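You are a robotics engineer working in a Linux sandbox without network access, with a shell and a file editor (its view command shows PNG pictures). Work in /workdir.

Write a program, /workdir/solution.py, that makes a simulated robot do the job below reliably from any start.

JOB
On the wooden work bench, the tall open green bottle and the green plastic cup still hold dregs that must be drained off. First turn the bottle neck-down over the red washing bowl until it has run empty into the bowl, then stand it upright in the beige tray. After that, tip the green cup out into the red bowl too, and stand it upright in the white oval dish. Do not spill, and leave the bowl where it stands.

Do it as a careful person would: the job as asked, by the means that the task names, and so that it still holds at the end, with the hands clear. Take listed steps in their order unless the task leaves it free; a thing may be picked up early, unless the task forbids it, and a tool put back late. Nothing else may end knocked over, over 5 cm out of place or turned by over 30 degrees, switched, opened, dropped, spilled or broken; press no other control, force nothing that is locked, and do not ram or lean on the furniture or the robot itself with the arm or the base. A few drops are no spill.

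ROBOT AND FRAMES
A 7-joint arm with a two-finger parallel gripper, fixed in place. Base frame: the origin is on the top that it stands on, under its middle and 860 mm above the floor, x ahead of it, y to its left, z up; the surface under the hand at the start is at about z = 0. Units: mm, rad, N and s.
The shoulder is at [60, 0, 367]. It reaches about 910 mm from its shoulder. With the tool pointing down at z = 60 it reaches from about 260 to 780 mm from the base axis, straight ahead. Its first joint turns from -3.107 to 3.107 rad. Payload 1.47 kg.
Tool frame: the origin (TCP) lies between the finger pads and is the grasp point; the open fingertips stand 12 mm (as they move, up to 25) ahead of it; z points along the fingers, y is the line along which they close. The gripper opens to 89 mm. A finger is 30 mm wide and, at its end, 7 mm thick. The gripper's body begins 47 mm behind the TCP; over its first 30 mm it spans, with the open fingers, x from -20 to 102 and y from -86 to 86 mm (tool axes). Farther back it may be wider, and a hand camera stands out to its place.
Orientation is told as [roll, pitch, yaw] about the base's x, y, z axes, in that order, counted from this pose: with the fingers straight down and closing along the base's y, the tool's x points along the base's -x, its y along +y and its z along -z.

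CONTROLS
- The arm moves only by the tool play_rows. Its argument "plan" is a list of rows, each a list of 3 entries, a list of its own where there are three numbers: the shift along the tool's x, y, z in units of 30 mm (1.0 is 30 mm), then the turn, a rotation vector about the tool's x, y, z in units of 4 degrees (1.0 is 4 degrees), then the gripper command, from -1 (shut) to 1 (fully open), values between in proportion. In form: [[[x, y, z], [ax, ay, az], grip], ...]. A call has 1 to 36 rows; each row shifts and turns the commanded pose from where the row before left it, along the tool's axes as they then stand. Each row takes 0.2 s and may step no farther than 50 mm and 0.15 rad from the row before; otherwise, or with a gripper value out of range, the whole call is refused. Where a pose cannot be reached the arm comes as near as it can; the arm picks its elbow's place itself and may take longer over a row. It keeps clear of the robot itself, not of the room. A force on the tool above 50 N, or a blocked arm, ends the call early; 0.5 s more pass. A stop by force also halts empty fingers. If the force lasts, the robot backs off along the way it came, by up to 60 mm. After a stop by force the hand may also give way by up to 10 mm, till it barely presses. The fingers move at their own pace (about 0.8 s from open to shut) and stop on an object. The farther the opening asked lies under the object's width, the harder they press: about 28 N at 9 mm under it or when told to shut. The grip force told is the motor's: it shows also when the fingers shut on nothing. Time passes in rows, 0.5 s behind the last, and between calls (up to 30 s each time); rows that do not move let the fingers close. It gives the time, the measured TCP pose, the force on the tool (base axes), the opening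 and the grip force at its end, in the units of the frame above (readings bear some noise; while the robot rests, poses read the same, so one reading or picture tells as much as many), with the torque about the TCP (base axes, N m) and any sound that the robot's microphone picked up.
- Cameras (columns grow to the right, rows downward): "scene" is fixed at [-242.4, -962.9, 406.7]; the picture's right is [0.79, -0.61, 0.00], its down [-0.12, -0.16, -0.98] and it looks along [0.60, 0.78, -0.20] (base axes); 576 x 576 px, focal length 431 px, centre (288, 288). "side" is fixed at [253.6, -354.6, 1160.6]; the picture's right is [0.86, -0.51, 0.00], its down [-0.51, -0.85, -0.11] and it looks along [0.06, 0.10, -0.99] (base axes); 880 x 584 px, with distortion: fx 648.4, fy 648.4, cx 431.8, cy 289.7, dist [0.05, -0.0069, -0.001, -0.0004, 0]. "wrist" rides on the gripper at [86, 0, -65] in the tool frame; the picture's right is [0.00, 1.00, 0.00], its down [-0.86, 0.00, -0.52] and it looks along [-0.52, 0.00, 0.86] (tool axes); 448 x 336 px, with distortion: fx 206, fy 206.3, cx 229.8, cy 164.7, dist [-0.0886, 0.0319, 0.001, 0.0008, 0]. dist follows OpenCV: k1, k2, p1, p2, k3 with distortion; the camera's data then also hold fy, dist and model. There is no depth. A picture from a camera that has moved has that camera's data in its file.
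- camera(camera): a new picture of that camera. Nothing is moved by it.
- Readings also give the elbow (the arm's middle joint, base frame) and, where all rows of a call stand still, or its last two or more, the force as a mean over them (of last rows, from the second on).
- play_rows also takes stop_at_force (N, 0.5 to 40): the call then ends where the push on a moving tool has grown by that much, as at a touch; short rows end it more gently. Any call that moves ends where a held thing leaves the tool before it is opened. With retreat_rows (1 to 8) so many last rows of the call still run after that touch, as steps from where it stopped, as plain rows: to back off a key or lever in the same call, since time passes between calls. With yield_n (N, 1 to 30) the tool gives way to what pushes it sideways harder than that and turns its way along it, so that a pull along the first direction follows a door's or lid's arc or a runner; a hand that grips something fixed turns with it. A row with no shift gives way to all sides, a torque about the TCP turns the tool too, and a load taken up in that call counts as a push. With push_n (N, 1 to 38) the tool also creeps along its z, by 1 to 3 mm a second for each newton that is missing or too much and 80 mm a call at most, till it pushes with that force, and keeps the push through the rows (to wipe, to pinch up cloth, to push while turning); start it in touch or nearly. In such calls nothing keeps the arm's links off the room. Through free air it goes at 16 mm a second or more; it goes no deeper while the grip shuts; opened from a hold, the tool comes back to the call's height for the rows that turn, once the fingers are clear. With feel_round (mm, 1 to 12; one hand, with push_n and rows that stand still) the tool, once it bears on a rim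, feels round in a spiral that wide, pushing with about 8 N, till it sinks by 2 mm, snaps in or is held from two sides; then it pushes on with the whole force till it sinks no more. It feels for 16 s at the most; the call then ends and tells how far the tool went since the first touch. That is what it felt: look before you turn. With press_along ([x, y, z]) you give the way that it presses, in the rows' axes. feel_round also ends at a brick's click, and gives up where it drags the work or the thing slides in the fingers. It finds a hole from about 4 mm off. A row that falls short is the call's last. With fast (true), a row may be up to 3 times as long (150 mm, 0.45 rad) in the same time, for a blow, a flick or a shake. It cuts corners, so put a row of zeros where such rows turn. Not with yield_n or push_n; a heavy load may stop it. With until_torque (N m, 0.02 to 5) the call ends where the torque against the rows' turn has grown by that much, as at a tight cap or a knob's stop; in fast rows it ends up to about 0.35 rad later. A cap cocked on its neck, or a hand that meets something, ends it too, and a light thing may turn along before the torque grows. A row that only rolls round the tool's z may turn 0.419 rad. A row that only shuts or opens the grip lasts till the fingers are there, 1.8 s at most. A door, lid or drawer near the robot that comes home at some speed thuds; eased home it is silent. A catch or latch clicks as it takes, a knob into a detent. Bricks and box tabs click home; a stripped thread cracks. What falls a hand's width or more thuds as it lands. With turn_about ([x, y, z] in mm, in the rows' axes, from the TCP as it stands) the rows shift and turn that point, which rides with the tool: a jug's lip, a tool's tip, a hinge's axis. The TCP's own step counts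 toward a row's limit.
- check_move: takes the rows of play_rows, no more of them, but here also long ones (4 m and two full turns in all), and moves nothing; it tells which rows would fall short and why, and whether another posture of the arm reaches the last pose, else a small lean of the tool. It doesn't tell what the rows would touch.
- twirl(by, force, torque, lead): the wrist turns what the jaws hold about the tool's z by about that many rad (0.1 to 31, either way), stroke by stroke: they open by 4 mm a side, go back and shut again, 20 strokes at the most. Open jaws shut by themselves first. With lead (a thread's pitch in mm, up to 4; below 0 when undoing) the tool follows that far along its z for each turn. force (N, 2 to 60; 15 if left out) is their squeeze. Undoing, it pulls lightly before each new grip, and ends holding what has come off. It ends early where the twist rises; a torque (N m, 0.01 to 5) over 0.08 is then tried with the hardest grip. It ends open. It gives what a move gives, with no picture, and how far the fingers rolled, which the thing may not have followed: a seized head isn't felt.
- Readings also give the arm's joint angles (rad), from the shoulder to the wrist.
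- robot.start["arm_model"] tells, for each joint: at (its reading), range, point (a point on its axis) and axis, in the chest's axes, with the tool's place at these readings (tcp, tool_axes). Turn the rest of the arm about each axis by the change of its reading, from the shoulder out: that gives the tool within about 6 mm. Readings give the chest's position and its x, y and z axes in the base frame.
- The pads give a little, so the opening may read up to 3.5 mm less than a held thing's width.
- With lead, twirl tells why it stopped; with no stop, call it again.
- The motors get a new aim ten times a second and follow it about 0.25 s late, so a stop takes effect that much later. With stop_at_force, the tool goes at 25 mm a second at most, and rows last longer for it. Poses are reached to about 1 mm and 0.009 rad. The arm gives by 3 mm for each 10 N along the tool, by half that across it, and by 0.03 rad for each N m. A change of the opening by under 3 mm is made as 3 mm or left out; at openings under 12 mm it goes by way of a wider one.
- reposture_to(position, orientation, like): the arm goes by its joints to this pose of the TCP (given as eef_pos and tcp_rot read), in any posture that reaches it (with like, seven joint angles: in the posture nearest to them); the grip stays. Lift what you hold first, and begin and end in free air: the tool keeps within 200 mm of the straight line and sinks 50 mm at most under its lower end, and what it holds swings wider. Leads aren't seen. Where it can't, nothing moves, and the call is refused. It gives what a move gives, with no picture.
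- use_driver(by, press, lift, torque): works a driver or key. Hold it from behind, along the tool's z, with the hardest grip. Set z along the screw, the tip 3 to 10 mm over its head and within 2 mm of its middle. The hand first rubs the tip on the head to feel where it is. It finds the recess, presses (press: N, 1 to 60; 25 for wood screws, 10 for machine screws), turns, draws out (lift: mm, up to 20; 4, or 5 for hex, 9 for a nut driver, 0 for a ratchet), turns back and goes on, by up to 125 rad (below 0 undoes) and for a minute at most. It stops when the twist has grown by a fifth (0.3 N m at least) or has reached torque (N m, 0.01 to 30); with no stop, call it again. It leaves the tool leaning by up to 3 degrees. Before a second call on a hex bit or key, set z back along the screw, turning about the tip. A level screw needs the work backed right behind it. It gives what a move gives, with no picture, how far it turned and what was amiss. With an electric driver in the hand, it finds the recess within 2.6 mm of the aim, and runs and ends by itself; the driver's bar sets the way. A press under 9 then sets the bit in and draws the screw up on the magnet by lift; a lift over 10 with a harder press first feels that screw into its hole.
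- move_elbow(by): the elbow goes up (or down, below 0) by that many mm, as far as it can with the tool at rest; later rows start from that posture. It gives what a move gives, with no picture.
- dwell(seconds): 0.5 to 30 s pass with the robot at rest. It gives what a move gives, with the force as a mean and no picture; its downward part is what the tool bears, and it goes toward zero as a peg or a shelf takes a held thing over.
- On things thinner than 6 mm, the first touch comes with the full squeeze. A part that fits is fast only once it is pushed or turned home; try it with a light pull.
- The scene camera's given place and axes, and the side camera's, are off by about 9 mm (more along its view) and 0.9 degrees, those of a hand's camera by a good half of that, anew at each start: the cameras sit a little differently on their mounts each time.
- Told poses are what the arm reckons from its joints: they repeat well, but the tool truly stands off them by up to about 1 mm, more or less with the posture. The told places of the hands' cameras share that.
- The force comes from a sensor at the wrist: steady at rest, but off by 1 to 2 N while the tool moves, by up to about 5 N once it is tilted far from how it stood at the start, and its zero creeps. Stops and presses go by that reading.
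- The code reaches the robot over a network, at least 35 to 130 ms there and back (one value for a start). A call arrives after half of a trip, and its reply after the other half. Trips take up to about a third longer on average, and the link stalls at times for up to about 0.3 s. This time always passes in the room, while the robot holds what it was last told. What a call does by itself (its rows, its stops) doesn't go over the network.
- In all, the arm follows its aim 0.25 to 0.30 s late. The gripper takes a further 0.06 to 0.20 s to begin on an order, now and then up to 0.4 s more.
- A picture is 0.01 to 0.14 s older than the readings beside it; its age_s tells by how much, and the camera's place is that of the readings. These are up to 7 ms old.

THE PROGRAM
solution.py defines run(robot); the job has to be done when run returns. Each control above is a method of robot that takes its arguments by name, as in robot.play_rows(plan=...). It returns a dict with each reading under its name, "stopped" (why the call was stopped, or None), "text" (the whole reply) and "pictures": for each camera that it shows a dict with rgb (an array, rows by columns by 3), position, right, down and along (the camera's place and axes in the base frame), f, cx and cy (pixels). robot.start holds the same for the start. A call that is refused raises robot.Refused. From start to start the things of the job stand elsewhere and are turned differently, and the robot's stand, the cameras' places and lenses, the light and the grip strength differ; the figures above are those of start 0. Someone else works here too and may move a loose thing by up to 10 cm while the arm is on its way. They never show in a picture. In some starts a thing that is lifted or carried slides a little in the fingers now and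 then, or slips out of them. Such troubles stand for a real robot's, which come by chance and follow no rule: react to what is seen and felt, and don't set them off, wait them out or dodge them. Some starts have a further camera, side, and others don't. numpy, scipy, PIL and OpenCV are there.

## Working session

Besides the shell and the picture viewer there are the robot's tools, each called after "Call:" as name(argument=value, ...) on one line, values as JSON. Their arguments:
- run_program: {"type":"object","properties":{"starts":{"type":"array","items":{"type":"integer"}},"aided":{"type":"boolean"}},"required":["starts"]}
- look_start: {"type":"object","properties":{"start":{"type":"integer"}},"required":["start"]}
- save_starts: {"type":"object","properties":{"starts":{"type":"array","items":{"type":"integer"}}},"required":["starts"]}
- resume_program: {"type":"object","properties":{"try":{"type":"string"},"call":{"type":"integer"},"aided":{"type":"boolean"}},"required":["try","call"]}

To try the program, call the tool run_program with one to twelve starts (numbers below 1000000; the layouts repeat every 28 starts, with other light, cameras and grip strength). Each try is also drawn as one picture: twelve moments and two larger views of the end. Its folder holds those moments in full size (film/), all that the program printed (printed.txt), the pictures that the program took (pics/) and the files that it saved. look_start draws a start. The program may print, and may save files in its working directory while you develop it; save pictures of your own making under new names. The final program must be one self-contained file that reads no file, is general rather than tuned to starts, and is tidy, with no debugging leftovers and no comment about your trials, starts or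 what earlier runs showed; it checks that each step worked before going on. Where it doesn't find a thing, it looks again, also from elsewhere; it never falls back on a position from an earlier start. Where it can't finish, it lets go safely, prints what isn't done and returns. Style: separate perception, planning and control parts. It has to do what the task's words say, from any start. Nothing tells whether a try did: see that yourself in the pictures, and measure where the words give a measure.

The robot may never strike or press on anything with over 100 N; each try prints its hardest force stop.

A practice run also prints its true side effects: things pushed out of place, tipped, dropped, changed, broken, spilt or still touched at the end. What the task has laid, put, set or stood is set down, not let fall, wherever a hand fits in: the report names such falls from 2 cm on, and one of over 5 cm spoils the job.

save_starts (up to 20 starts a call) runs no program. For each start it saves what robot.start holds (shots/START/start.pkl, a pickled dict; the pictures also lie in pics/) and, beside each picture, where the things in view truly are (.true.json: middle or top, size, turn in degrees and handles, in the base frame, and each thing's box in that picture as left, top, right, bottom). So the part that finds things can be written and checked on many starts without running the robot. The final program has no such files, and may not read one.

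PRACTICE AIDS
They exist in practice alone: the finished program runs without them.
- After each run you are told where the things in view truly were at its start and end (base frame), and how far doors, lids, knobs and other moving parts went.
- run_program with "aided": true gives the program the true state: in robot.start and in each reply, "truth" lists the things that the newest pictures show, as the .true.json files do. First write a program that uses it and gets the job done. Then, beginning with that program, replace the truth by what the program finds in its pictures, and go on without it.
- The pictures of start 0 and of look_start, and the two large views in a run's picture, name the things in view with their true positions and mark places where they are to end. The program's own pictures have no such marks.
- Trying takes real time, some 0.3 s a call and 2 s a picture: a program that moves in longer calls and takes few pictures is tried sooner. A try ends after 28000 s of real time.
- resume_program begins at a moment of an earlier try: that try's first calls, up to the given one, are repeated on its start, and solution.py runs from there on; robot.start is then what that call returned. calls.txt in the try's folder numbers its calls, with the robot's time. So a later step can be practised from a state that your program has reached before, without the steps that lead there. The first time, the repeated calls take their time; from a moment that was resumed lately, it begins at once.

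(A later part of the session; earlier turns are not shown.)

Call:
run_program(starts=[9,10,11,12,13,14,15,16], aided=true)

```text
start 9: the program ran to its end; ended at 174 s after 109 calls; force stops 0; side effects: none; picture: runs/012_start9/film.png
truly, at the start (base frame, mm): toilet cleaner bottle middle [204.0, 216.0, 132.0], turned 45.0 degrees; washing bowl middle [410.0, 184.0, 40.0], turned -135.0 degrees; welcome tray middle [621.0, 373.0, 18.0], turned 56.0 degrees; dosing cup middle [373.0, 393.0, 35.0], turned 143.0 degrees; soap dish middle [472.0, 554.0, 26.0], turned 162.0 degrees
truly, at the end (base frame, mm): toilet cleaner bottle middle [622.0, 373.0, 136.0], turned 134.0 degrees; washing bowl middle [410.0, 184.0, 40.0], turned -135.0 degrees; welcome tray middle [621.0, 373.0, 18.0], turned 56.0 degrees; dosing cup middle [469.0, 556.0, 68.0], turned 173.0 degrees; soap dish middle [472.0, 555.0, 26.0], turned 162.0 degrees; tap aerator middle [749.0, 495.0, 6.0], turned -135.0 degrees
truly, parts that move: electric toothbrush on button slides from 0 (shut) to 3 (open) mm: -0 at the start, -0 to -0 on the way, -0 at the end; battery tester test button slides from 0 (shut) to 3 (open) mm: -0 at the start, -0 to -0 on the way, -0 at the end; battery charger charge button slides from 0 (shut) to 3 (open) mm: -0 at the start, -0 to -0 on the way, -0 at the end; ultraviolet steriliser start button slides from 0 (shut) to 3 (open) mm: -0 at the start, -0 to -0 on the way, -0 at the end; ultraviolet steriliser lid turns from 0 (shut) to 105 (open) degrees: -0 at the start, -0 to -0 on the way, -0 at the end; ultrasonic cleaner start button slides from 0 (shut) to 3 (open) mm: -0 at the start, -0 to -0 on the way, -0 at the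 end; bench batteries drawer slides from 0 (shut) to 370 (open) mm: 0 at the start, 0 to 0 on the way, 0 at the end

start 10: the program ran to its end; ended at 165 s after 112 calls; force stops 0; side effects: none; picture: runs/012_start10/film.png
truly, at the start (base frame, mm): toilet cleaner bottle middle [218.0, 249.0, 132.0], turned 37.0 degrees; washing bowl middle [453.0, 207.0, 40.0], turned 43.0 degrees; welcome tray middle [624.0, 429.0, 18.0], turned -42.0 degrees; dosing cup middle [279.0, 352.0, 35.0], turned 147.0 degrees; soap dish middle [460.0, 516.0, 26.0], turned -135.0 degrees; white toothbrush head middle [310.0, 2.0, 185.0], turned -135.0 degrees; guest shower gel bottle middle [595.0, -130.0, 509.0], turned -138.0 degrees; guest shower gel bottle middle [623.0, -101.0, 509.0], turned -139.0 degrees; guest conditioner bottle middle [543.0, -184.0, 509.0], turned -129.0 degrees; guest shower gel cap middle [595.0, -130.0, 544.0], turned -138.0 degrees; guest shower gel bottle middle [653.0, -72.0, 509.0], turned -132.0 degrees; guest shower gel cap middle [623.0, -101.0, 544.0], turned -139.0 degrees; guest conditioner cap middle [543.0, -184.0, 544.0], turned -129.0 degrees; guest conditioner bottle middle [515.0, -213.0, 509.0], turned -133.0 degrees; guest shower gel cap middle [653.0, -72.0, 544.0], turned -132.0 degrees; guest conditioner cap middle [515.0, -213.0, 544.0], turned -133.0 degrees
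truly, at the end (base frame, mm): toilet cleaner bottle middle [625.0, 432.0, 136.0], turned 151.0 degrees; washing bowl middle [453.0, 207.0, 40.0], turned 43.0 degrees; welcome tray middle [624.0, 429.0, 18.0], turned -42.0 degrees; dosing cup middle [460.0, 517.0, 69.0], turned -173.0 degrees; soap dish middle [459.0, 517.0, 26.0], turned -135.0 degrees; tap aerator middle [749.0, 495.0, 6.0], turned -135.0 degrees
truly, parts that move: electric toothbrush on button slides from 0 (shut) to 3 (open) mm: -0 at the start, -0 to -0 on the way, -0 at the end; battery tester test button slides from 0 (shut) to 3 (open) mm: -0 at the start, -0 to -0 on the way, -0 at the end; battery charger charge button slides from 0 (shut) to 3 (open) mm: -0 at the start, -0 to -0 on the way, -0 at the end; ultraviolet steriliser start button slides from 0 (shut) to 3 (open) mm: -0 at the start, -0 to -0 on the way, -0 at the end; ultraviolet steriliser lid turns from 0 (shut) to 105 (open) degrees: -0 at the start, -0 to -0 on the way, -0 at the end; bench batteries drawer slides from 0 (shut) to 370 (open) mm: 0 at the start, 0 to 0 on the way, 0 at the end; ultrasonic cleaner start button slides from 0 (shut) to 3 (open) mm: -0 at the start, -0 to -0 on the way, -0 at the end

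start 11: the program ran to its end; ended at 227 s after 143 calls; force stops 0; side effects: none; picture: runs/012_start11/film.png
truly, at the start (base frame, mm): toilet cleaner bottle middle [110.0, -174.0, 132.0], turned 74.0 degrees; washing bowl middle [147.0, -438.0, 40.0], turned 133.0 degrees; welcome tray middle [327.0, -619.0, 18.0], turned -146.0 degrees; dosing cup middle [413.0, -393.0, 35.0], turned 125.0 degrees; soap dish middle [518.0, -517.0, 26.0], turned 109.0 degrees; guest shampoo cap middle [-42.0, -212.0, 74.0], turned 145.0 degrees; guest shampoo bottle middle [-42.0, -212.0, 39.0], turned 145.0 degrees; guest shower gel cap middle [-106.0, -191.0, 74.0], turned 120.0 degrees; electric toothbrush on button middle [10.0, -301.0, 115.0], slid to -0.0 (shut 0.0, open 3.0); white toothbrush head middle [2.0, -310.0, 185.0], turned 135.0 degrees; guest shower gel bottle middle [-106.0, -191.0, 39.0], turned 120.0 degrees; electric toothbrush middle [0.0, -311.0, 86.0], turned 135.0 degrees
truly, at the end (base frame, mm): toilet cleaner bottle middle [330.0, -620.0, 136.0], turned -115.0 degrees; washing bowl middle [147.0, -438.0, 40.0], turned 133.0 degrees; welcome tray middle [327.0, -619.0, 18.0], turned -146.0 degrees; dosing cup middle [517.0, -515.0, 69.0], turned 126.0 degrees; soap dish middle [518.0, -517.0, 26.0], turned 109.0 degrees; tap aerator middle [495.0, -750.0, 6.0], turned 135.0 degrees; descaler tablet middle [414.0, -810.0, 6.0], turned -175.0 degrees
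truly, parts that move: electric toothbrush on button slides from 0 (shut) to 3 (open) mm: -0 at the start, -0 to -0 on the way, -0 at the end; battery tester test button slides from 0 (shut) to 3 (open) mm: -0 at the start, -0 to -0 on the way, -0 at the end; guest soap box flap turns from 0 (shut) to 150 (open) degrees: -0 at the start, -0 to -0 on the way, -0 at the end; battery charger charge button slides from 0 (shut) to 3 (open) mm: -0 at the start, -0 to -0 on the way, -0 at the end; ultraviolet steriliser start button slides from 0 (shut) to 3 (open) mm: -0 at the start, -0 to -0 on the way, -0 at the end; ultraviolet steriliser lid turns from 0 (shut) to 105 (open) degrees: -0 at the start, -0 to -0 on the way, -0 at the end; ultrasonic cleaner start button slides from 0 (shut) to 3 (open) mm: -0 at the start, -0 to -0 on the way, -0 at the end; bench batteries drawer slides from 0 (shut) to 370 (open) mm: 0 at the start, 0 to 0 on the way, 0 at the end

start 12: the program ran to its end; ended at 264 s after 163 calls; force stops 0; side effects: none; picture: runs/012_start12/film.png
truly, at the start (base frame, mm): toilet cleaner bottle middle [577.0, -611.0, 132.0], turned 29.0 degrees; washing bowl middle [641.0, -377.0, 40.0], turned -141.0 degrees; welcome tray middle [414.0, -203.0, 18.0], turned -132.0 degrees; dosing cup middle [357.0, -435.0, 35.0], turned -150.0 degrees; soap dish middle [197.0, -306.0, 26.0], turned -138.0 degrees
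truly, at the end (base frame, mm): toilet cleaner bottle middle [411.0, -203.0, 136.0], turned 68.0 degrees; washing bowl middle [641.0, -377.0, 40.0], turned -141.0 degrees; welcome tray middle [414.0, -203.0, 18.0], turned -132.0 degrees; dosing cup middle [199.0, -304.0, 69.0], turned -136.0 degrees; soap dish middle [197.0, -306.0, 26.0], turned -138.0 degrees; tap aerator middle [283.0, -28.0, 6.0], turned -45.0 degrees
truly, parts that move: electric toothbrush on button slides from 0 (shut) to 3 (open) mm: -0 at the start, -0 to -0 on the way, -0 at the end; battery tester test button slides from 0 (shut) to 3 (open) mm: -0 at the start, -0 to -0 on the way, -0 at the end; battery charger charge button slides from 0 (shut) to 3 (open) mm: -0 at the start, -0 to -0 on the way, -0 at the end; ultraviolet steriliser start button slides from 0 (shut) to 3 (open) mm: -0 at the start, -0 to -0 on the way, -0 at the end; ultraviolet steriliser lid turns from 0 (shut) to 105 (open) degrees: -0 at the start, -0 to -0 on the way, -0 at the end; ultrasonic cleaner start button slides from 0 (shut) to 3 (open) mm: -0 at the start, -0 to -0 on the way, -0 at the end; bench batteries drawer slides from 0 (shut) to 370 (open) mm: 0 at the start, 0 to 0 on the way, 0 at the end

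start 13: the program ran to its end; ended at 180 s after 110 calls; force stops 0; side effects: none; picture: runs/012_start13/film.png
truly, at the start (base frame, mm): toilet cleaner bottle middle [345.0, 68.0, 132.0], turned -123.0 degrees; washing bowl middle [434.0, -155.0, 40.0], turned 9.0 degrees; welcome tray middle [695.0, -165.0, 18.0], turned -102.0 degrees; dosing cup middle [682.0, 49.0, 35.0], turned -132.0 degrees; soap dish middle [828.0, 41.0, 26.0], turned 173.0 degrees; white toothbrush head middle [220.0, -218.0, 185.0], turned 180.0 degrees
truly, at the end (base frame, mm): toilet cleaner bottle middle [694.0, -167.0, 136.0], turned -75.0 degrees; washing bowl middle [434.0, -155.0, 40.0], turned 9.0 degrees; welcome tray middle [695.0, -165.0, 18.0], turned -102.0 degrees; dosing cup middle [828.0, 41.0, 68.0], turned -130.0 degrees; soap dish middle [828.0, 41.0, 26.0], turned 173.0 degrees; tap aerator middle [880.0, -180.0, 6.0], turned 180.0 degrees; reading glasses middle [1000.0, -200.0, 7.0], turned -172.0 degrees; descaler tablet middle [865.0, -280.0, 6.0], turned -130.0 degrees; descaler tablet middle [910.0, -265.0, 6.0], turned 180.0 degrees; bench batteries drawer middle [955.0, -54.0, -140.0], slid to 0.0 (shut 0.0, open 370.0)
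truly, parts that move: electric toothbrush on button slides from 0 (shut) to 3 (open) mm: -0 at the start, -0 to -0 on the way, -0 at the end; battery tester test button slides from 0 (shut) to 3 (open) mm: -0 at the start, -0 to -0 on the way, -0 at the end; battery charger charge button slides from 0 (shut) to 3 (open) mm: -0 at the start, -0 to -0 on the way, -0 at the end; ultraviolet steriliser start button slides from 0 (shut) to 3 (open) mm: -0 at the start, -0 to -0 on the way, -0 at the end; ultraviolet steriliser lid turns from 0 (shut) to 105 (open) degrees: -0 at the start, -0 to -0 on the way, -0 at the end; ultrasonic cleaner start button slides from 0 (shut) to 3 (open) mm: -0 at the start, -0 to -0 on the way, -0 at the end; bench batteries drawer slides from 0 (shut) to 370 (open) mm: 0 at the start, 0 to 0 on the way, 0 at the end; bench candles drawer slides from 0 (shut) to 370 (open) mm: 0 at the start, 0 to 0 on the way, 0 at the end

start 14: the program ran to its end; ended at 187 s after 117 calls; force stops 0; side effects: none; picture: runs/012_start14/film.png
truly, at the start (base frame, mm): toilet cleaner bottle middle [862.0, -66.0, 132.0], turned 162.0 degrees; washing bowl middle [631.0, 153.0, 40.0], turned 177.0 degrees; welcome tray middle [325.0, 158.0, 18.0], turned 96.0 degrees; dosing cup middle [713.0, -70.0, 35.0], turned 127.0 degrees; soap dish middle [336.0, -83.0, 26.0], turned -33.0 degrees
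truly, at the end (base frame, mm): toilet cleaner bottle middle [325.0, 156.0, 136.0], turned -56.0 degrees; washing bowl middle [631.0, 153.0, 40.0], turned 177.0 degrees; welcome tray middle [325.0, 158.0, 18.0], turned 96.0 degrees; dosing cup middle [338.0, -84.0, 69.0], turned -138.0 degrees; soap dish middle [336.0, -83.0, 26.0], turned -32.0 degrees; tap aerator middle [170.0, 130.0, 6.0], turned 0.0 degrees
truly, parts that move: electric toothbrush on button slides from 0 (shut) to 3 (open) mm: -0 at the start, -0 to -0 on the way, -0 at the end; battery tester test button slides from 0 (shut) to 3 (open) mm: -0 at the start, -0 to -0 on the way, -0 at the end; clothes peg jaw turns from 0 (shut) to 14 (open) degrees: -0 at the start, -0 to -0 on the way, -0 at the end; guest soap box flap turns from 0 (shut) to 150 (open) degrees: -0 at the start, -0 to -0 on the way, -0 at the end; battery charger charge button slides from 0 (shut) to 3 (open) mm: -0 at the start, -0 to -0 on the way, -0 at the end; ultraviolet steriliser start button slides from 0 (shut) to 3 (open) mm: -0 at the start, -0 to -0 on the way, -0 at the end; ultraviolet steriliser lid turns from 0 (shut) to 105 (open) degrees: -0 at the start, -0 to -0 on the way, -0 at the end; ultrasonic cleaner start button slides from 0 (shut) to 3 (open) mm: -0 at the start, -0 to -0 on the way, -0 at the end

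start 15: the program ran to its end; ended at 178 s after 111 calls; force stops 0; side effects: none; picture: runs/012_start15/film.png
truly, at the start (base frame, mm): toilet cleaner bottle middle [239.0, 297.0, 132.0], turned -138.0 degrees; washing bowl middle [410.0, 184.0, 40.0], turned -135.0 degrees; welcome tray middle [626.0, 365.0, 18.0], turned -72.0 degrees; dosing cup middle [286.0, 414.0, 35.0], turned 60.0 degrees; soap dish middle [433.0, 555.0, 26.0], turned -146.0 degrees; white toothbrush head middle [310.0, 2.0, 185.0], turned -135.0 degrees; guest shower gel bottle middle [623.0, -101.0, 509.0], turned -139.0 degrees; guest shower gel bottle middle [595.0, -130.0, 509.0], turned -138.0 degrees; guest shower gel bottle middle [653.0, -72.0, 509.0], turned -132.0 degrees; guest shower gel cap middle [623.0, -101.0, 544.0], turned -139.0 degrees; guest shower gel cap middle [653.0, -72.0, 544.0], turned -132.0 degrees; electric toothbrush on button middle [301.0, 10.0, 115.0], slid to -0.0 (shut 0.0, open 3.0); guest shampoo bottle middle [707.0, -21.0, 509.0], turned -136.0 degrees; guest conditioner bottle middle [515.0, -213.0, 509.0], turned -133.0 degrees; guest shampoo cap middle [707.0, -21.0, 544.0], turned -136.0 degrees; guest conditioner cap middle [515.0, -213.0, 544.0], turned -133.0 degrees
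truly, at the end (base frame, mm): toilet cleaner bottle middle [633.0, 365.0, 136.0], turned 11.0 degrees; washing bowl middle [410.0, 184.0, 40.0], turned -135.0 degrees; welcome tray middle [626.0, 365.0, 18.0], turned -72.0 degrees; dosing cup middle [433.0, 555.0, 69.0], turned 89.0 degrees; soap dish middle [433.0, 555.0, 26.0], turned -146.0 degrees; tap aerator middle [749.0, 495.0, 6.0], turned -135.0 degrees
truly, parts that move: electric toothbrush on button slides from 0 (shut) to 3 (open) mm: -0 at the start, -0 to -0 on the way, -0 at the end; battery charger charge button slides from 0 (shut) to 3 (open) mm: -0 at the start, -0 to -0 on the way, -0 at the end; ultraviolet steriliser start button slides from 0 (shut) to 3 (open) mm: -0 at the start, -0 to -0 on the way, -0 at the end; ultraviolet steriliser lid turns from 0 (shut) to 105 (open) degrees: -0 at the start, -0 to -0 on the way, -0 at the end; ultrasonic cleaner start button slides from 0 (shut) to 3 (open) mm: -0 at the start, -0 to -0 on the way, -0 at the end; tape drawer slides from 0 (shut) to 110 (open) mm: 0 at the start, 0 to 0 on the way, 0 at the end; bench batteries drawer slides from 0 (shut) to 370 (open) mm: 0 at the start, 0 to 0 on the way, 0 at the end; battery tester test button slides from 0 (shut) to 3 (open) mm: -0 at the start, -0 to -0 on the way, -0 at the end

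start 16: the program ran to its end; ended at 169 s after 110 calls; force stops 0; side effects: none; picture: runs/012_start16/film.png
truly, at the start (base frame, mm): toilet cleaner bottle middle [221.0, 290.0, 132.0], turned 48.0 degrees; washing bowl middle [438.0, 221.0, 40.0], turned -126.0 degrees; welcome tray middle [677.0, 369.0, 18.0], turned -36.0 degrees; dosing cup middle [328.0, 406.0, 35.0], turned 28.0 degrees; soap dish middle [470.0, 541.0, 26.0], turned 89.0 degrees; white toothbrush head middle [310.0, 2.0, 185.0], turned -135.0 degrees; guest shampoo bottle middle [735.0, 7.0, 509.0], turned -130.0 degrees; guest shampoo bottle middle [707.0, -21.0, 509.0], turned -136.0 degrees; guest shampoo bottle middle [763.0, 37.0, 509.0], turned -128.0 degrees; guest shampoo cap middle [735.0, 7.0, 544.0], turned -130.0 degrees; guest shower gel bottle middle [653.0, -72.0, 509.0], turned -132.0 degrees; guest shampoo cap middle [707.0, -21.0, 544.0], turned -136.0 degrees; guest shampoo cap middle [763.0, 37.0, 544.0], turned -128.0 degrees; guest shower gel cap middle [653.0, -72.0, 544.0], turned -132.0 degrees; guest shower gel bottle middle [623.0, -101.0, 509.0], turned -139.0 degrees; guest shower gel cap middle [623.0, -101.0, 544.0], turned -139.0 degrees
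truly, at the end (base frame, mm): toilet cleaner bottle middle [678.0, 370.0, 136.0], turned 152.0 degrees; washing bowl middle [438.0, 221.0, 40.0], turned -126.0 degrees; welcome tray middle [677.0, 369.0, 18.0], turned -36.0 degrees; dosing cup middle [470.0, 541.0, 69.0], turned 68.0 degrees; soap dish middle [470.0, 541.0, 26.0], turned 89.0 degrees; tap aerator middle [749.0, 495.0, 6.0], turned -135.0 degrees
truly, parts that move: electric toothbrush on button slides from 0 (shut) to 3 (open) mm: -0 at the start, -0 to -0 on the way, -0 at the end; battery tester test button slides from 0 (shut) to 3 (open) mm: -0 at the start, -0 to -0 on the way, -0 at the end; battery charger charge button slides from 0 (shut) to 3 (open) mm: -0 at the start, -0 to -0 on the way, -0 at the end; ultraviolet steriliser start button slides from 0 (shut) to 3 (open) mm: -0 at the start, -0 to -0 on the way, -0 at the end; ultraviolet steriliser lid turns from 0 (shut) to 105 (open) degrees: -0 at the start, -0 to -0 on the way, -0 at the end; ultrasonic cleaner start button slides from 0 (shut) to 3 (open) mm: -0 at the start, -0 to -0 on the way, -0 at the end; bench batteries drawer slides from 0 (shut) to 370 (open) mm: 0 at the start, 0 to 0 on the way, 0 at the end
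```

```bash
cd /workdir; export OMP_NUM_THREADS=1 OPENBLAS_NUM_THREADS=1; wc -l parts/*.py; cat solution.py; python3 dev/lg.py 012 | head -150
```

```text
  116 parts/1_geometry.py
   86 parts/2_shapes.py
  121 parts/3_arm.py
  546 parts/4_perception.py
  206 parts/5_space.py
  299 parts/6_plan.py
   81 parts/7_control.py
  318 parts/8_job.py
 1773 total
import sys; sys.path.insert(0,'/workdir/dev')
def run(robot):
    import harness
    harness.run(robot)
012_start9 12:plan b c8.2 sk173 pi10 ro0 si70 ti163 fa178 sp0 le110 | 58:plan c c9.4 sk345 pi26 ro0 si70 ti123 fa138 sp0 le110 | cpu 22.3
012_start10 13:plan b c8.1 sk187 pi19 ro0 si90 ti163 fa206 sp0 le110 | 22:cup=None | 44:slid 15.0 | 48:slid 7.9 | 59:plan c c9.0 sk300 pi56 ro0 si50 ti123 fa195 sp0 le110 | 90:slid 6.2 | cpu 17.6
012_start11 13:plan b True c10.7 sk80 pi20 ro0 sp3 le280 | 30:turn b c10.3 sp3 le280 | 45:plan b c6.3 sk0 pi19 ro0 si50 ti163 fa166 sp0 le110 | 91:plan c c9.1 sk300 pi46 ro0 si50 ti112 fa164 sp0 le110 | cpu 36.7
012_start12 14:plan b True c8.7 sk300 pi40 ro0 sp8 le55 | 28:setback the bottle has left the fingers | 36:plan b True c8.2 sk300 pi40 ro0 sp8 le280 | 53:turn b c8.2 sp8 le130 | 67:plan b c6.4 sk0 pi19 ro0 si50 ti163 fa166 sp0 le110 | 102:slid 11.5 | 113:plan c c8.6 sk150 pi56 ro0 si-50 ti123 fa195 sp0 le110 | 131:slid 28.5 | 131:dis=5.9 | 135:slid 6.4 | 145:slid 6.4 | cpu 49.3
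012_start13 12:plan b c6.3 sk180 pi10 ro0 si70 ti163 fa178 sp0 le110 | 63:plan c c9.6 sk300 pi26 ro0 si70 ti123 fa168 sp0 le110 | cpu 19.8
012_start14 5:travel 1 the arm took another posture | 15:plan b c6.7 sk180 pi19 ro0 si30 ti163 fa161 sp0 le110 | 65:plan c c9.0 sk345 pi56 ro0 si-50 ti112 fa176 sp0 le110 | 95:slid 7.6 | cpu 19.1
012_start15 12:plan b c9.9 sk166 pi19 ro180 si-50 ti163 fa166 sp0 le110 | 47:slid 5.4 | 57:bot=7.1 | 58:plan c c8.6 sk15 pi46 ro0 si30 ti112 fa165 sp0 le110 | cpu 17.3
012_start16 12:plan b c10.5 sk187 pi19 ro0 si90 ti163 fa206 sp0 le110 | 47:slid 5.7 | 58:plan c c8.3 sk60 pi26 ro0 si50 ti123 fa165 sp0 le110 | cpu 17.1
```

```bash
cd /workdir; cat parts/8_job.py parts/7_control.py
```

```text
# ======================================================================================
# The job
# ======================================================================================

# Looks over the bench: (target, eye) as (along, back, up), and the camera's spin against the bench.
SURVEY_LOOKS = (((400, 0, 40), (350, 0, 560), 0.0), ((760, 70, 40), (700, 40, 540), np.pi / 2),
                ((520, 110, 40), (520, -300, 450), None), ((380, 60, 40), (620, 120, 500), None))
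SQUEEZE = {"bottle": 14.0, "cup": 10.0}  # how far under the width the fingers are told to close
MOST_STEPS = 40


class Setback(Trouble):
    """A step went wrong in a way that a new look at one thing, and a new attempt, may mend."""

    def __init__(self, reason, doubted=None):
        super().__init__(reason)
        self.doubted = doubted


def note(*parts):
    pass


class Job:
    """Does the steps in their order, and checks each before going on."""

    def __init__(self, robot):
        self.robot, self.arm = robot, Arm(robot.start)
        self.driver, self.observer = Driver(robot, self.arm), Observer(self.arm)
        self.scene = self.observer.scene
        self.space, random = Space(self.arm, self.scene), np.random.default_rng(0)
        self.router, self.planner = Router(self.space, random), Planner(self.space, random)
        self.cameras = [camera for camera in CAMERAS if camera in robot.start["pictures"]]
        self.held, self.grasps = None, None
        self.emptied = set()

    # ---- moving

    def move(self, path, **pace):
        """Follows a path to its end, with what the hand holds."""
        stopped = self.driver.follow(path, **pace)
        self.check_hold(stopped)
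        if stopped:
            raise Setback(stopped)

    def check_hold(self, stopped):
        if self.held and stopped:
            self.driver.wait(1.0)
        if self.held and self.driver.opening < self.grasps.width - 7.0:
            name, self.held = self.held.name, None
            raise Setback(f"the {name} has left the fingers", name)

    def go_to(self, find_route):
        """Follows a route, and asks for a new one whenever the arm has left it."""
        for _ in range(5):
            route = find_route(self.driver.joints)
            if route is None:
                return False
            stopped = self.driver.travel(route)
            note("travel", len(route), stopped)
            if not stopped:
                return True
        return False

    def rise(self):
        """Takes the empty hand straight up, out from among the things."""
        lowest = (self.arm.balls(self.driver.joints)[:, 2] - self.arm.radii)[self.arm.links == HAND].min()
        if lowest < TALLEST:
            self.driver.follow([raised(self.driver.pose, TALLEST + 20.0 - lowest)])

    # ---- looking

    def views(self, cameras=("wrist",)):
        return [self.observer.view(camera, self.driver.picture(camera), self.driver.joints,
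                                   self.driver.opening) for camera in cameras]

    def view_from(self, target, eye, spin=None):
        self.go_to(lambda joints: self.router.to_view(joints, target, eye, spin))
        return self.views()

    def survey(self):
        scene, driver = self.scene, self.driver
        views = [self.observer.view(camera, self.robot.start["pictures"][camera], driver.joints, driver.opening)
                 for camera in self.cameras]
        self.observer.find_bench(views)
        if driver.opening < FULL_OPENING - 3.0:
            driver.set_grip(FULL_OPENING)
        self.rise()
        for target, eye, spin in SURVEY_LOOKS:
            views += self.view_from(scene.place(*target), scene.place(*eye),
                                    None if spin is None else bearing(scene.along) + spin)
            if not scene.wall_known:
                self.observer.find_wall(views)
        missing = self.observer.survey(views)
        note("survey", missing)
        for name in missing:
            self.look_for(name)

    def look_for(self, name):
        """Looks at a thing's place from above, and over the whole bench if it is not there."""
        scene, views = self.scene, []
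        known = [scene.things[name][:3, 3] * [1, 1, 0]] * 2 if name in scene.things else []
        for index, place in enumerate(known + [scene.place(along, 60.0) for along in (300, 550, 800)]):
            offset = scene.place(90.0 if index % 2 else -90.0, -140.0 if index % 2 else -20.0, 480.0)
            views += self.view_from(place + 60.0 * UP, place + offset)
            if index and self.observer.locate(name, views, place, 400.0):
                return
        raise Trouble(f"the {name} is not to be found")

    def check(self, needed=None, cameras=None):
        """Updates the scene and the grip from new pictures, and gives the hand camera's view."""
        views, held = self.views(cameras or self.cameras), self.held
        if held:
            self.held = Held(held.name, self.observer.in_hand(held.name, views, self.driver.pose, held.pose))
            if self.held.pose is not held.pose and self.observer.slide > 5:
                note("slid", self.observer.slide)
        shifts = {name: self.observer.follow(name, views) for name in SHAPES
                  if not (held and name == held.name)}
        note("check", len(views), shifts)
        if needed and shifts[needed] is None:
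            raise Setback(f"the {needed} is not where it was", needed)
        return views[0]

    def is_in_place(self, name):
        things, base = self.scene.things, DESTINATIONS[name]
        x, y, z = (inverse(things[base]) @ things[name])[:3, 3]
        _, length, width, _ = SHAPES[base].rings[-1]
        return (not (self.held and self.held.name == name) and abs(x) < length - 35.0 and abs(y) < width - 25.0
                and abs(z - SHAPES[base].floor) < 12.0 and lean(things[name]) < 0.2)

    # ---- taking

    def plan_taking(self, name):
        """The best grasp family and way; the bottle may first have to be turned by its neck."""
        planner, full, place = self.planner, name not in self.emptied, self.scene.things[name][None]
        for effort in (1, 3):
            grasps = BODY_GRASPS[name]
            way = planner.finishing(planner.approach(name, grasps, place, 12 * effort), name, full, effort).best()
            if name == "bottle" and (way is None or way.cost > 16.0):
                other = planner.turning(planner.approach(name, NECK_GRASPS, place, 5 * effort), name, full).best()
                if other is not None and (way is None or other.cost + 4.0 < way.cost):
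                    grasps, way = NECK_GRASPS, other
            if way is not None:
                return grasps, way
        raise Trouble(f"the arm has no way to take the {name}")

    def take(self, name):
        """Grasps and lifts the thing."""
        planner, driver, full = self.planner, self.driver, name not in self.emptied
        grasps, way = self.plan_taking(name)
        note("plan", name, grasps is NECK_GRASPS, way)
        posture = way.posture
        if not self.go_to(lambda joints: self.router.route(joints, posture)):
            raise Setback(f"the arm did not get to the {name}")
        self.check(name)
        ways = planner.approach_from(name, grasps, driver.joints)
        way = self.best_way(planner.turning if grasps is NECK_GRASPS else planner.finishing, ways, name, full)
        if way is None:
            raise Setback(f"no way leads to the {name} from here", name)
        note("replan", name, grasps is NECK_GRASPS, way)
        self.move(way.descend)
        for distance in (0.55 * grasps.run_up, 0.0):
            self.check(name, ["wrist"])
            if self.observer.shift(name, way.place) > 15.0:
                raise Setback(f"the {name} has been moved", name)
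            place = self.scene.things[name]
            if SHAPES[name].round:
                place = transform(way.place[:3, :3], place[:3, 3])
            self.move([backed_off(place @ inverse(way.grip), distance)], speed=60.0)
        driver.set_grip(grasps.width - SQUEEZE[name])
        note("gripped", driver.opening, driver.reply["finger_force"])
        if abs(driver.opening - grasps.width) > 6.0:
            raise Setback(f"the fingers missed the {name}", name)
        grip = inverse(driver.pose) @ place
        grip[1, 3] = way.grip[1, 3]
        self.held, self.grasps = Held(name, grip), grasps
        self.observer.note_grip(name, *self.views(), driver.pose, grip)
        self.move([raised(driver.pose, HOVER)], speed=60.0)

    # ---- pouring and placing

    @staticmethod
    def best_way(plan, *arguments):
        for effort in (1, 3):
            way = plan(*arguments, effort=effort).best()
            if way is not None:
                return way
        return None

    def holding(self):
        return self.planner.holding(self.driver.joints, self.held.pose)

    def go_on(self, name):
        """Looks, plans and does the next step with the thing in the hand."""
        full, by_neck = name not in self.emptied, self.grasps is NECK_GRASPS
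        target = "bowl" if full else DESTINATIONS[name]
        view = self.check(None if by_neck else target)
        way = None if by_neck else self.best_way(self.planner.finishing, self.holding(), name, full)
        if way is None:
            self.set_aside(self.best_way(self.planner.turning, self.holding(), name, full))
            return
        note("pour" if full else "place", name, way)
        path = way.carry if full else way.transfer
        if np.linalg.norm(((path[-1] - self.driver.pose) @ self.held.pose)[:2, 3]) > NEAR:
            sights = (self.observer.sights(target, view, self.driver.pose, self.held, path)
                      & (gap(self.driver.pose, path)[0] > 100.0))
            self.move(path[:np.nonzero(sights)[0][-1] + 1] if sights.any() else path)
        elif full:
            self.pour(name, way)
        else:
            self.move(path)
            self.set_down(name, way.end, target)

    def pour(self, name, way):
        """Tips the thing over the bowl, until it has run empty, and rights it again."""
        driver, grip, tipping = self.driver, self.held.pose, way.tipping
        flowing = np.searchsorted(np.linspace(0.0, way.tilt, len(tipping)), FLOWING_TILT[name] - 0.2)
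        self.move(np.concatenate([way.carry, way.line_up]))
        try:
            self.move(tipping[:flowing])
            self.move(tipping[flowing:], speed=60.0, spin=0.25)
            weights = [driver.wait(1.5)[2] for _ in range(3)]
            while abs(weights[-1] - weights[-3]) > 0.06 and len(weights) < 20:
                weights.append(driver.wait(1.5)[2])
            note("weights", [100 * w for w in weights])
            self.check_hold(None)
            if lean(driver.pose @ grip) > way.tilt - 0.15:
                self.emptied.add(name)
        finally:
            self.move(tipping[np.argmin(gap(driver.pose, tipping)[1])::-1])

    def set_aside(self, way):
        """Stands the held thing on the bench."""
        name = self.held.name
        if way is None:
            raise Trouble(f"the arm has no way to go on with the {name}")
        note("turn", name, way)
        self.move(way.transfer, speed=80.0)
        self.check()
        self.set_down(name, way.end)

    def set_down(self, name, place, base=None):
        """Lowers the held thing by feel onto its place, lets go and backs off."""
        driver = self.driver
        tool = place @ inverse(self.held.pose)
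        self.move([raised(tool, HOVER)], speed=60.0)
        driver.follow([raised(tool, 12.0)], speed=25.0, stop_at_force=4.0)
        for force in (2.5, 4.0):
            stopped = driver.follow([raised(tool, -14.0)], speed=12.0, stop_at_force=force)
            self.check_hold(stopped)
            height = driver.pose[2, 3] - tool[2, 3]
            note("touch", bool(stopped), height)
            if stopped and height < 4.0:
                break
        if not stopped or height > 10.0:
            self.move([raised(tool, HOVER)], speed=60.0)
            raise Setback(f"the {name} did not come to stand", base)
        self.observer.expect(name, driver.pose @ self.held.pose)
        self.held = None
        driver.set_grip(FULL_OPENING)
        away = backed_off(driver.pose, 75.0)
        self.move([away], speed=70.0)
        self.check(name)
        self.move([raised(away, 110.0)])

    # ---- the whole

    def free_hand(self):
        """Stands what the hand holds on the bench, or else just opens it, and takes it clear."""
        if self.held:
            self.set_aside(self.best_way(self.planner.setting_aside, self.holding(), self.held.name))
        self.driver.set_grip(FULL_OPENING)
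        self.rise()

    def drain(self, name):
        """Empties the thing and stands it in its place, going on from where each setback leaves it."""
        doubted = None
        for _ in range(MOST_STEPS):
            try:
                if doubted:
                    self.free_hand()
                    self.look_for(doubted)
                    doubted = None
                elif self.held:
                    self.go_on(name)
                elif name in self.emptied and self.is_in_place(name):
                    return
                else:
                    self.take(name)
            except Setback as setback:
                note("setback", setback)
                self.views(self.cameras)
                doubted = setback.doubted or (None if self.held else name)
        raise Trouble(f"too many attempts with the {name} failed")

    def left_undone(self):
        return ([f"empty the {name}" for name in DESTINATIONS if name not in self.emptied]
                + [f"stand the {name} in the {base}" for name, base in DESTINATIONS.items()
                   if not (name in self.emptied and self.is_in_place(name))])


def run(robot):
    job = Job(robot)
    try:
        job.survey()
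        for _ in range(3):
            for name in DESTINATIONS:
                job.drain(name)
            job.check()
            if not job.left_undone():
                return
    except Trouble as trouble:
        print(f"Stopped: {trouble}.")
    try:
        job.free_hand()
    except Trouble as trouble:
        print(f"Could not let go safely: {trouble}.")
    print(f"Not done: {', '.join(job.left_undone()) or 'a last check'}.")
# ======================================================================================
# Control
# ======================================================================================

class Driver:
    """Moves the robot and keeps its latest readings."""

    ROWS = 36

    def __init__(self, robot, arm):
        self.robot, self.arm = robot, arm
        self.grip = 1.0
        self._note(robot.start)

    def _note(self, reply):
        self.reply = reply
        self.joints = np.array(reply["joint angles"])
        self.opening = reply["opening"]
        self.pose = transform(Rotation.from_euler("xyz", reply["tcp_rot"]).as_matrix() @ FINGERS_DOWN,
                              reply["eef_pos"])
        return reply.get("stopped")

    def picture(self, camera):
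        return self.robot.camera(camera=camera)["pictures"][camera]

    def wait(self, seconds):
        """Rests, and tells the mean force on the tool."""
        self._note(self.robot.dwell(seconds=seconds))
        return np.array(self.reply.get("mean force", self.reply["force"]))

        self.grip = 2.0 * opening / FULL_OPENING - 1.0
        self._note(self.robot.play_rows(plan=[[[0, 0, 0], [0, 0, 0], self.grip]] * 3))

    def follow(self, path, speed=110.0, spin=0.45, **guards):
        """Takes the tool through these poses, easing in and out. Tells why it stopped, if it did."""
        path = np.concatenate([self.pose[None], path])
        distance, angle = gap(path[:-1], path[1:])
        clock = np.r_[0.0, np.cumsum(np.maximum(distance / speed, angle / spin) / 0.2 + 1e-9)]
        calls = int(np.ceil(clock[-1] / (self.ROWS - 4)))
        for begin, end in itertools.pairwise(np.linspace(0.0, clock[-1], calls + 1)):
            rank = np.arange(1, int(np.ceil(end - begin)) + 4)
            pace = np.minimum(np.minimum(rank, rank[::-1]) / 4.0, 1.0)
            rows, last = [], self.pose
            for moment in begin + (end - begin) * np.cumsum(pace) / pace.sum():
                index = min(np.searchsorted(clock, moment), len(clock) - 1)
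                part = (moment - clock[index - 1]) / (clock[index] - clock[index - 1])
                pose = blend(path[index - 1], path[index], part)
                step, last = inverse(last) @ pose, pose
                rows.append([(step[:3, 3] / 30.0).tolist(),
                             (np.degrees(rotation_vector(step[:3, :3])) / 4.0).tolist(), self.grip])
            stopped = self._note(self.robot.play_rows(plan=rows, **guards))
            if stopped:
                return stopped
            distance, angle = gap(self.pose, last)
            if distance > 10.0 or angle > 0.06:
                return "the tool fell short"
        return None

    def travel(self, route, stride=0.7):
        """Goes by the joints, in short stages so that the arm keeps to the route."""
        for goal in route:
            first = self.joints
            stages = int(np.ceil((np.abs(goal - first) / [1, 1, 1, 1, 1.3, 1.3, 2]).max() / stride))
            for posture in np.linspace(first, goal, stages + 1)[1:]:
                tool = self.arm.tool(posture)
                angles = Rotation.from_matrix(tool[:3, :3] @ FINGERS_DOWN).as_euler("xyz")
                try:
                    stopped = self._note(self.robot.reposture_to(
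                        position=tool[:3, 3].tolist(), orientation=angles.tolist(),
                        like=posture.tolist()))
                except self.robot.Refused as refusal:
                    return f"refused: {refusal}"
                if stopped:
                    return stopped
                astray = np.linalg.norm(self.arm.balls(self.joints) - self.arm.balls(posture), axis=1)
                if astray.max() > 30.0:
                    return "the arm took another posture"
        return None
```

```bash
cd /workdir; export OMP_NUM_THREADS=1 OPENBLAS_NUM_THREADS=1; cat runs/012_start12/log.txt | cut -c1-260 | head -120; ls; ls runs/012_start12
```

```text
[2 5s] travel 1 None
[7 12s] travel 2 None
[10 16s] travel 1 None
[13 19s] travel 1 None
[14 19s] survey 
       bow(0.95,584)-0,1,-1 bot(0.86,266)-0,1,-1,y1,t0/0 cup(0.88,281)-0,2,-2,t0/0 dis(0.96,376)-0,1,-0,y0 tra(0.99,632)-1,1,-1,y-0
[14 19s] plan bottle True c8.7 sk300 pi40 ro0 sp8 le55
[16 33s] travel 1 None
[19 33s] check 3 bow=0.4 bot=0.6 cup=1.2 dis=0.8 tra=0.2
       bow(0.93,297)-1,1,-1 bot(0.95,203)-0,1,-2,y1,t0/0 cup(0.95,73)-0,1,-2,t0/0 dis(0.96,111)-1,1,-0,y-0 tra(0.97,215)-1,1,-1,y-0
[19 33s] replan bottle True c8.4 sk300 pi40 ro0 sp8 le280
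[21 40s] check 1 bow=1.1 bot=0.7 cup=0.0 dis=0.0 tra=0.0
       bow(0.86,47)0,2,-1 bot(0.88,76)1,1,-1,y0,t0/0 cup(0.00,0)-0,1,-2,t0/0 dis(0.00,0)-1,1,-0,y-0 tra(0.00,0)-1,1,-1,y-0
[23 43s] check 1 bow=0.5 bot=0.9 cup=0.0 dis=0.0 tra=0.0
       bow(0.87,34)-0,2,-1 bot(0.92,84)-0,1,-1,y0,t0/0 cup(0.00,0)-0,1,-2,t0/0 dis(0.00,0)-1,1,-0,y-0 tra(0.00,0)-1,1,-1,y-0
[25 47s] gripped 32.1 28.2
[28 50s] setback the bottle has left the fingers
[33 55s] travel 1 None
[35 57s] travel 1 None
[36 57s] plan bottle True c8.2 sk300 pi40 ro0 sp8 le280
[39 69s] travel 2 None
[42 69s] check 3 bow=0.6 bot=1.0 cup=0.3 dis=0.2 tra=0.1
       bow(0.93,321)-0,1,-0 bot(0.94,202)-0,1,-1,y1,t0/0 cup(0.95,74)-0,1,-1,t0/0 dis(0.97,137)-1,1,-0,y0 tra(0.95,215)-1,1,-1,y-0
[42 69s] replan bottle True c8.1 sk300 pi40 ro0 sp8 le55
[44 77s] check 1 bow=0.3 bot=0.6 cup=0.0 dis=0.0 tra=0.0
       bow(0.83,61)-0,1,-0 bot(0.90,76)-0,1,-1,y1,t0/0 cup(0.00,0)-0,1,-1,t0/0 dis(0.00,0)-1,1,-0,y0 tra(0.00,0)-1,1,-1,y-0
[46 79s] check 1 bow=0.6 bot=0.5 cup=0.0 dis=0.0 tra=0.0
       bow(0.86,36)-0,1,-0 bot(0.90,84)-1,1,-1,y1,t0/0 cup(0.00,0)-0,1,-1,t0/0 dis(0.00,0)-1,1,-0,y0 tra(0.00,0)-1,1,-1,y-0
[48 83s] gripped 31.6 28.1
[53 85s] check 3 bow=0.7 cup=0.4 dis=0.1 tra=0.1
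       bow(0.91,277)-1,1,-0 bot(0.96,122)-0,1,-1,y1,t0/0 cup(0.98,74)-0,1,-1,t0/0 dis(0.96,127)-1,1,-0,y0 tra(0.93,215)-1,1,-1,y-0 hand@[ -3.   3. 253.] p39.7
[53 85s] turn bottle c8.2 sp8 le130
[57 91s] check 3 bow=0.3 cup=0.7 dis=0.2 tra=0.2
       bow(0.95,184)-0,1,-0 bot(0.92,109)0,1,-1,y0,t0/0 cup(0.95,63)0,1,-1,t0/0 dis(0.97,98)-1,1,-0,y-0 tra(0.98,210)-1,2,-2,y-0 hand@[ -3.   3. 253.] p39.7
[61 100s] touch True -0.8
[66 104s] check 3 bow=0.1 bot=0.7 cup=1.8 dis=0.1 tra=0.1
       bow(0.95,203)-0,1,-0 bot(0.91,211)0,0,-1,y0,t1/0 cup(0.87,79)1,3,-1,t0/0 dis(0.97,89)-1,1,-0,y-0 tra(0.98,178)-1,2,-2,y-0
[67 107s] plan bottle False c6.4 sk0 pi19 ro0 si50 ti163 fa166 sp0 le110
[70 115s] travel 1 None
[73 115s] check 3 bow=0.1 bot=0.7 cup=1.1 dis=0.1 tra=0.2
       bow(0.93,317)-1,1,-0 bot(0.92,224)0,0,-1,y0,t1/0 cup(0.95,104)0,2,-1,t0/0 dis(0.96,137)-1,1,-0,y-0 tra(0.96,215)-1,1,-2,y-0
[73 115s] replan bottle False c5.7 sk0 pi19 ro0 si50 ti163 fa166 sp0 le110
[75 120s] check 1 bow=1.6 bot=1.8 cup=0.0 dis=0.0 tra=0.0
       bow(0.74,67)1,2,-0 bot(0.96,152)-1,0,-1,y0,t1/0 cup(0.00,0)0,2,-1,t0/0 dis(0.00,0)-1,1,-0,y-0 tra(0.00,0)-1,2,-2,y-0
[77 122s] check 1 bow=0.4 bot=0.1 cup=0.0 dis=0.0 tra=0.0
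       bow(0.86,36)1,2,-0 bot(0.95,174)-2,0,-1,y0,t1/0 cup(0.00,0)0,2,-1,t0/0 dis(0.00,0)-1,1,-0,y-0 tra(0.00,0)-1,2,-2,y-0
[79 126s] gripped 67.2 27.6
[84 128s] check 3 bow=1.6 cup=0.8 dis=0.1 tra=0.1
       bow(0.95,253)-0,1,0 bot(0.91,201)-1,-0,-1,y0,t1/1 cup(0.96,92)-0,1,-1,t0/0 dis(0.95,129)-1,1,-0,y-0 tra(0.96,215)-1,2,-1,y-0 hand@[ -6.   0. 149.] p19.0
[84 128s] pour bottle c5.5 si50 ti163 fa166 sp0 le110
[88 134s] check 3 bow=0.1 cup=0.5 dis=0.1 tra=0.3
       bow(0.93,184)-1,1,0 bot(0.83,177)-1,-1,0,y5,t0/2 cup(0.93,63)0,1,-1,t0/0 dis(0.97,99)-1,1,-0,y-0 tra(0.95,215)-1,1,-1,y-0 hand@[ -6.   0. 149.] p19.0
[88 134s] pour bottle c5.4 si50 ti163 fa166 sp0 le110
[94 155s] weights -41.0,-40.0,-39.0
[98 162s] check 3 bow=0.1 cup=0.1 dis=0.1 tra=0.3
       bow(0.93,175)-1,1,0 bot(0.87,180)-0,-1,-0,y5,t0/2 cup(0.94,63)0,1,-1,t0/0 dis(0.97,106)-1,1,-0,y-0 tra(0.95,222)-2,1,-2,y-0 hand@[ -6.   0. 149.] p19.0
[98 162s] place bottle c2.0 sp0 le110
[102 167s] slid 11.5
[102 167s] check 3 bow=0.2 cup=1.2 dis=0.1 tra=0.8
       bow(0.96,224)-1,1,0 bot(0.80,233)-0,-0,0,y6,t5/6 cup(0.90,80)-1,2,-1,t0/0 dis(0.96,106)-1,1,-0,y-0 tra(0.87,125)-1,2,-2,y-0 hand@[ -8.   0. 148.] p14.0
[102 167s] place bottle c1.7 sp0 le110
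[107 178s] touch True 1.6
[112 182s] check 3 bow=0.3 bot=3.8 cup=0.6 dis=0.2 tra=0.5
       bow(0.95,182)-0,1,0 bot(0.89,292)-0,2,-1,y3,t0/0 cup(0.93,69)-1,2,-1,t0/0 dis(0.97,137)-1,1,-0,y-0 tra(0.92,207)-1,1,-2,y-0
[113 185s] plan cup False c8.6 sk150 pi56 ro0 si-50 ti123 fa195 sp0 le110
[117 195s] travel 2 None
[120 195s] check 3 bow=0.3 bot=1.5 cup=1.5 dis=0.3 tra=0.3
       bow(0.93,215)-0,1,0 bot(0.87,192)-1,2,-0,y3,t0/0 cup(0.92,120)0,2,-1,t0/0 dis(0.99,211)-1,1,-1,y-0 tra(0.96,202)-1,2,-2,y-0
[120 195s] replan cup False c8.7 sk150 pi56 ro0 si-50 ti123 fa195 sp0 le110
[122 200s] check 1 bow=0.0 bot=0.0 cup=1.5 dis=1.5 tra=1.1
       bow(0.00,0)-0,1,0 bot(1.00,4)-1,2,-1,y3,t0/0 cup(0.99,102)0,1,-1,t0/0 dis(0.81,45)-1,-0,-1,y-0 tra(1.00,50)-2,1,-2,y-0
[124 202s] check 1 bow=0.0 bot=0.0 cup=0.5 dis=4.3 tra=1.4
       bow(0.00,0)-0,1,0 bot(0.00,0)-1,2,-1,y3,t0/0 cup(0.99,129)0,1,-1,t0/0 dis(0.79,30)0,-4,-1,y1 tra(0.97,32)-2,0,-2,y-0
[126 205s] gripped 68.3 25.0
[131 208s] slid 28.5
[131 208s] check 3 bow=0.6 bot=0.8 dis=5.9 tra=1.3
       bow(0.95,152)-1,1,0 bot(0.83,142)-1,2,-0,y2,t0/0 cup(0.90,130)2,0,-1,t4/7 dis(0.94,195)-1,1,-1,y-1 tra(0.96,166)-1,1,-2,y-0 hand@[ 0. -1. 83.] p59.6
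[131 208s] pour cup c9.5 si-50 ti112 fa221 sp0 le110
[135 216s] slid 6.4
[135 216s] check 3 bow=0.6 bot=0.6 dis=0.4 tra=0.8
       bow(0.92,303)-0,1,0 bot(0.96,99)-0,2,-0,y2,t0/0 cup(0.84,109)0,1,-0,t5/4 dis(0.99,137)-1,1,-1,y-0 tra(0.93,131)-1,1,-2,y-0 hand@[ 0.  0. 83.] p64.5
[135 216s] pour cup c7.7 si-50 ti112 fa166 sp0 le110
[141 235s] weights -127.0,-127.0,-126.0
[145 240s] slid 6.4
[145 240s] check 3 bow=0.3 bot=0.7 dis=0.1 tra=0.5
       bow(0.96,301)-0,1,-0 bot(0.90,140)0,2,-0,y1,t0/0 cup(0.68,144)1,0,-1,t5/6 dis(0.99,137)-1,1,-1,y-0 tra(0.96,168)-1,1,-2,y-0 hand@[-2.  1. 77.] p69.0
[145 240s] place cup c1.5 sp0 le110
[149 246s] check 3 bow=0.3 bot=0.9 dis=1.1 tra=0.7
       bow(0.96,221)-0,1,0 bot(0.79,111)-1,2,-0,y1,t0/0 cup(0.68,176)1,-0,-1,t1/2 dis(0.95,158)0,1,-1,y-0 tra(0.95,177)-1,1,-2,y-0 hand@[-2.  1. 77.] p69.0
[149 246s] place cup c1.1 sp0 le110
[154 257s] touch True 1.9
[159 261s] check 3 bow=0.0 bot=0.6 cup=3.1 dis=0.9 tra=0.3
       bow(0.98,225)-0,1,0 bot(0.78,110)-0,2,-0,y1,t0/0 cup(0.85,170)2,1,-3,t2/5 dis(0.79,176)-1,1,-1,y-0 tra(0.98,226)-1,1,-2,y-0
[163 264s] check 3 bow=0.3 bot=0.3 cup=0.9 dis=0.3 tra=0.5
       bow(0.96,262)-1,1,0 bot(0.85,181)-0,2,-0,y1,t0/0 cup(0.80,133)1,1,-3,t3/5 dis(0.85,167)-0,2,-1,y-1 tra(0.98,241)-0,1,-2,y-0
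[163 264s] end cpu 49.3
crops.py
dev
mont.py
parts
pics
runs
shots
solution.py
start0
tabl.py
v
calls.txt
film
film.png
log.txt
looks.pkl
pics
printed.txt
solution.py
```

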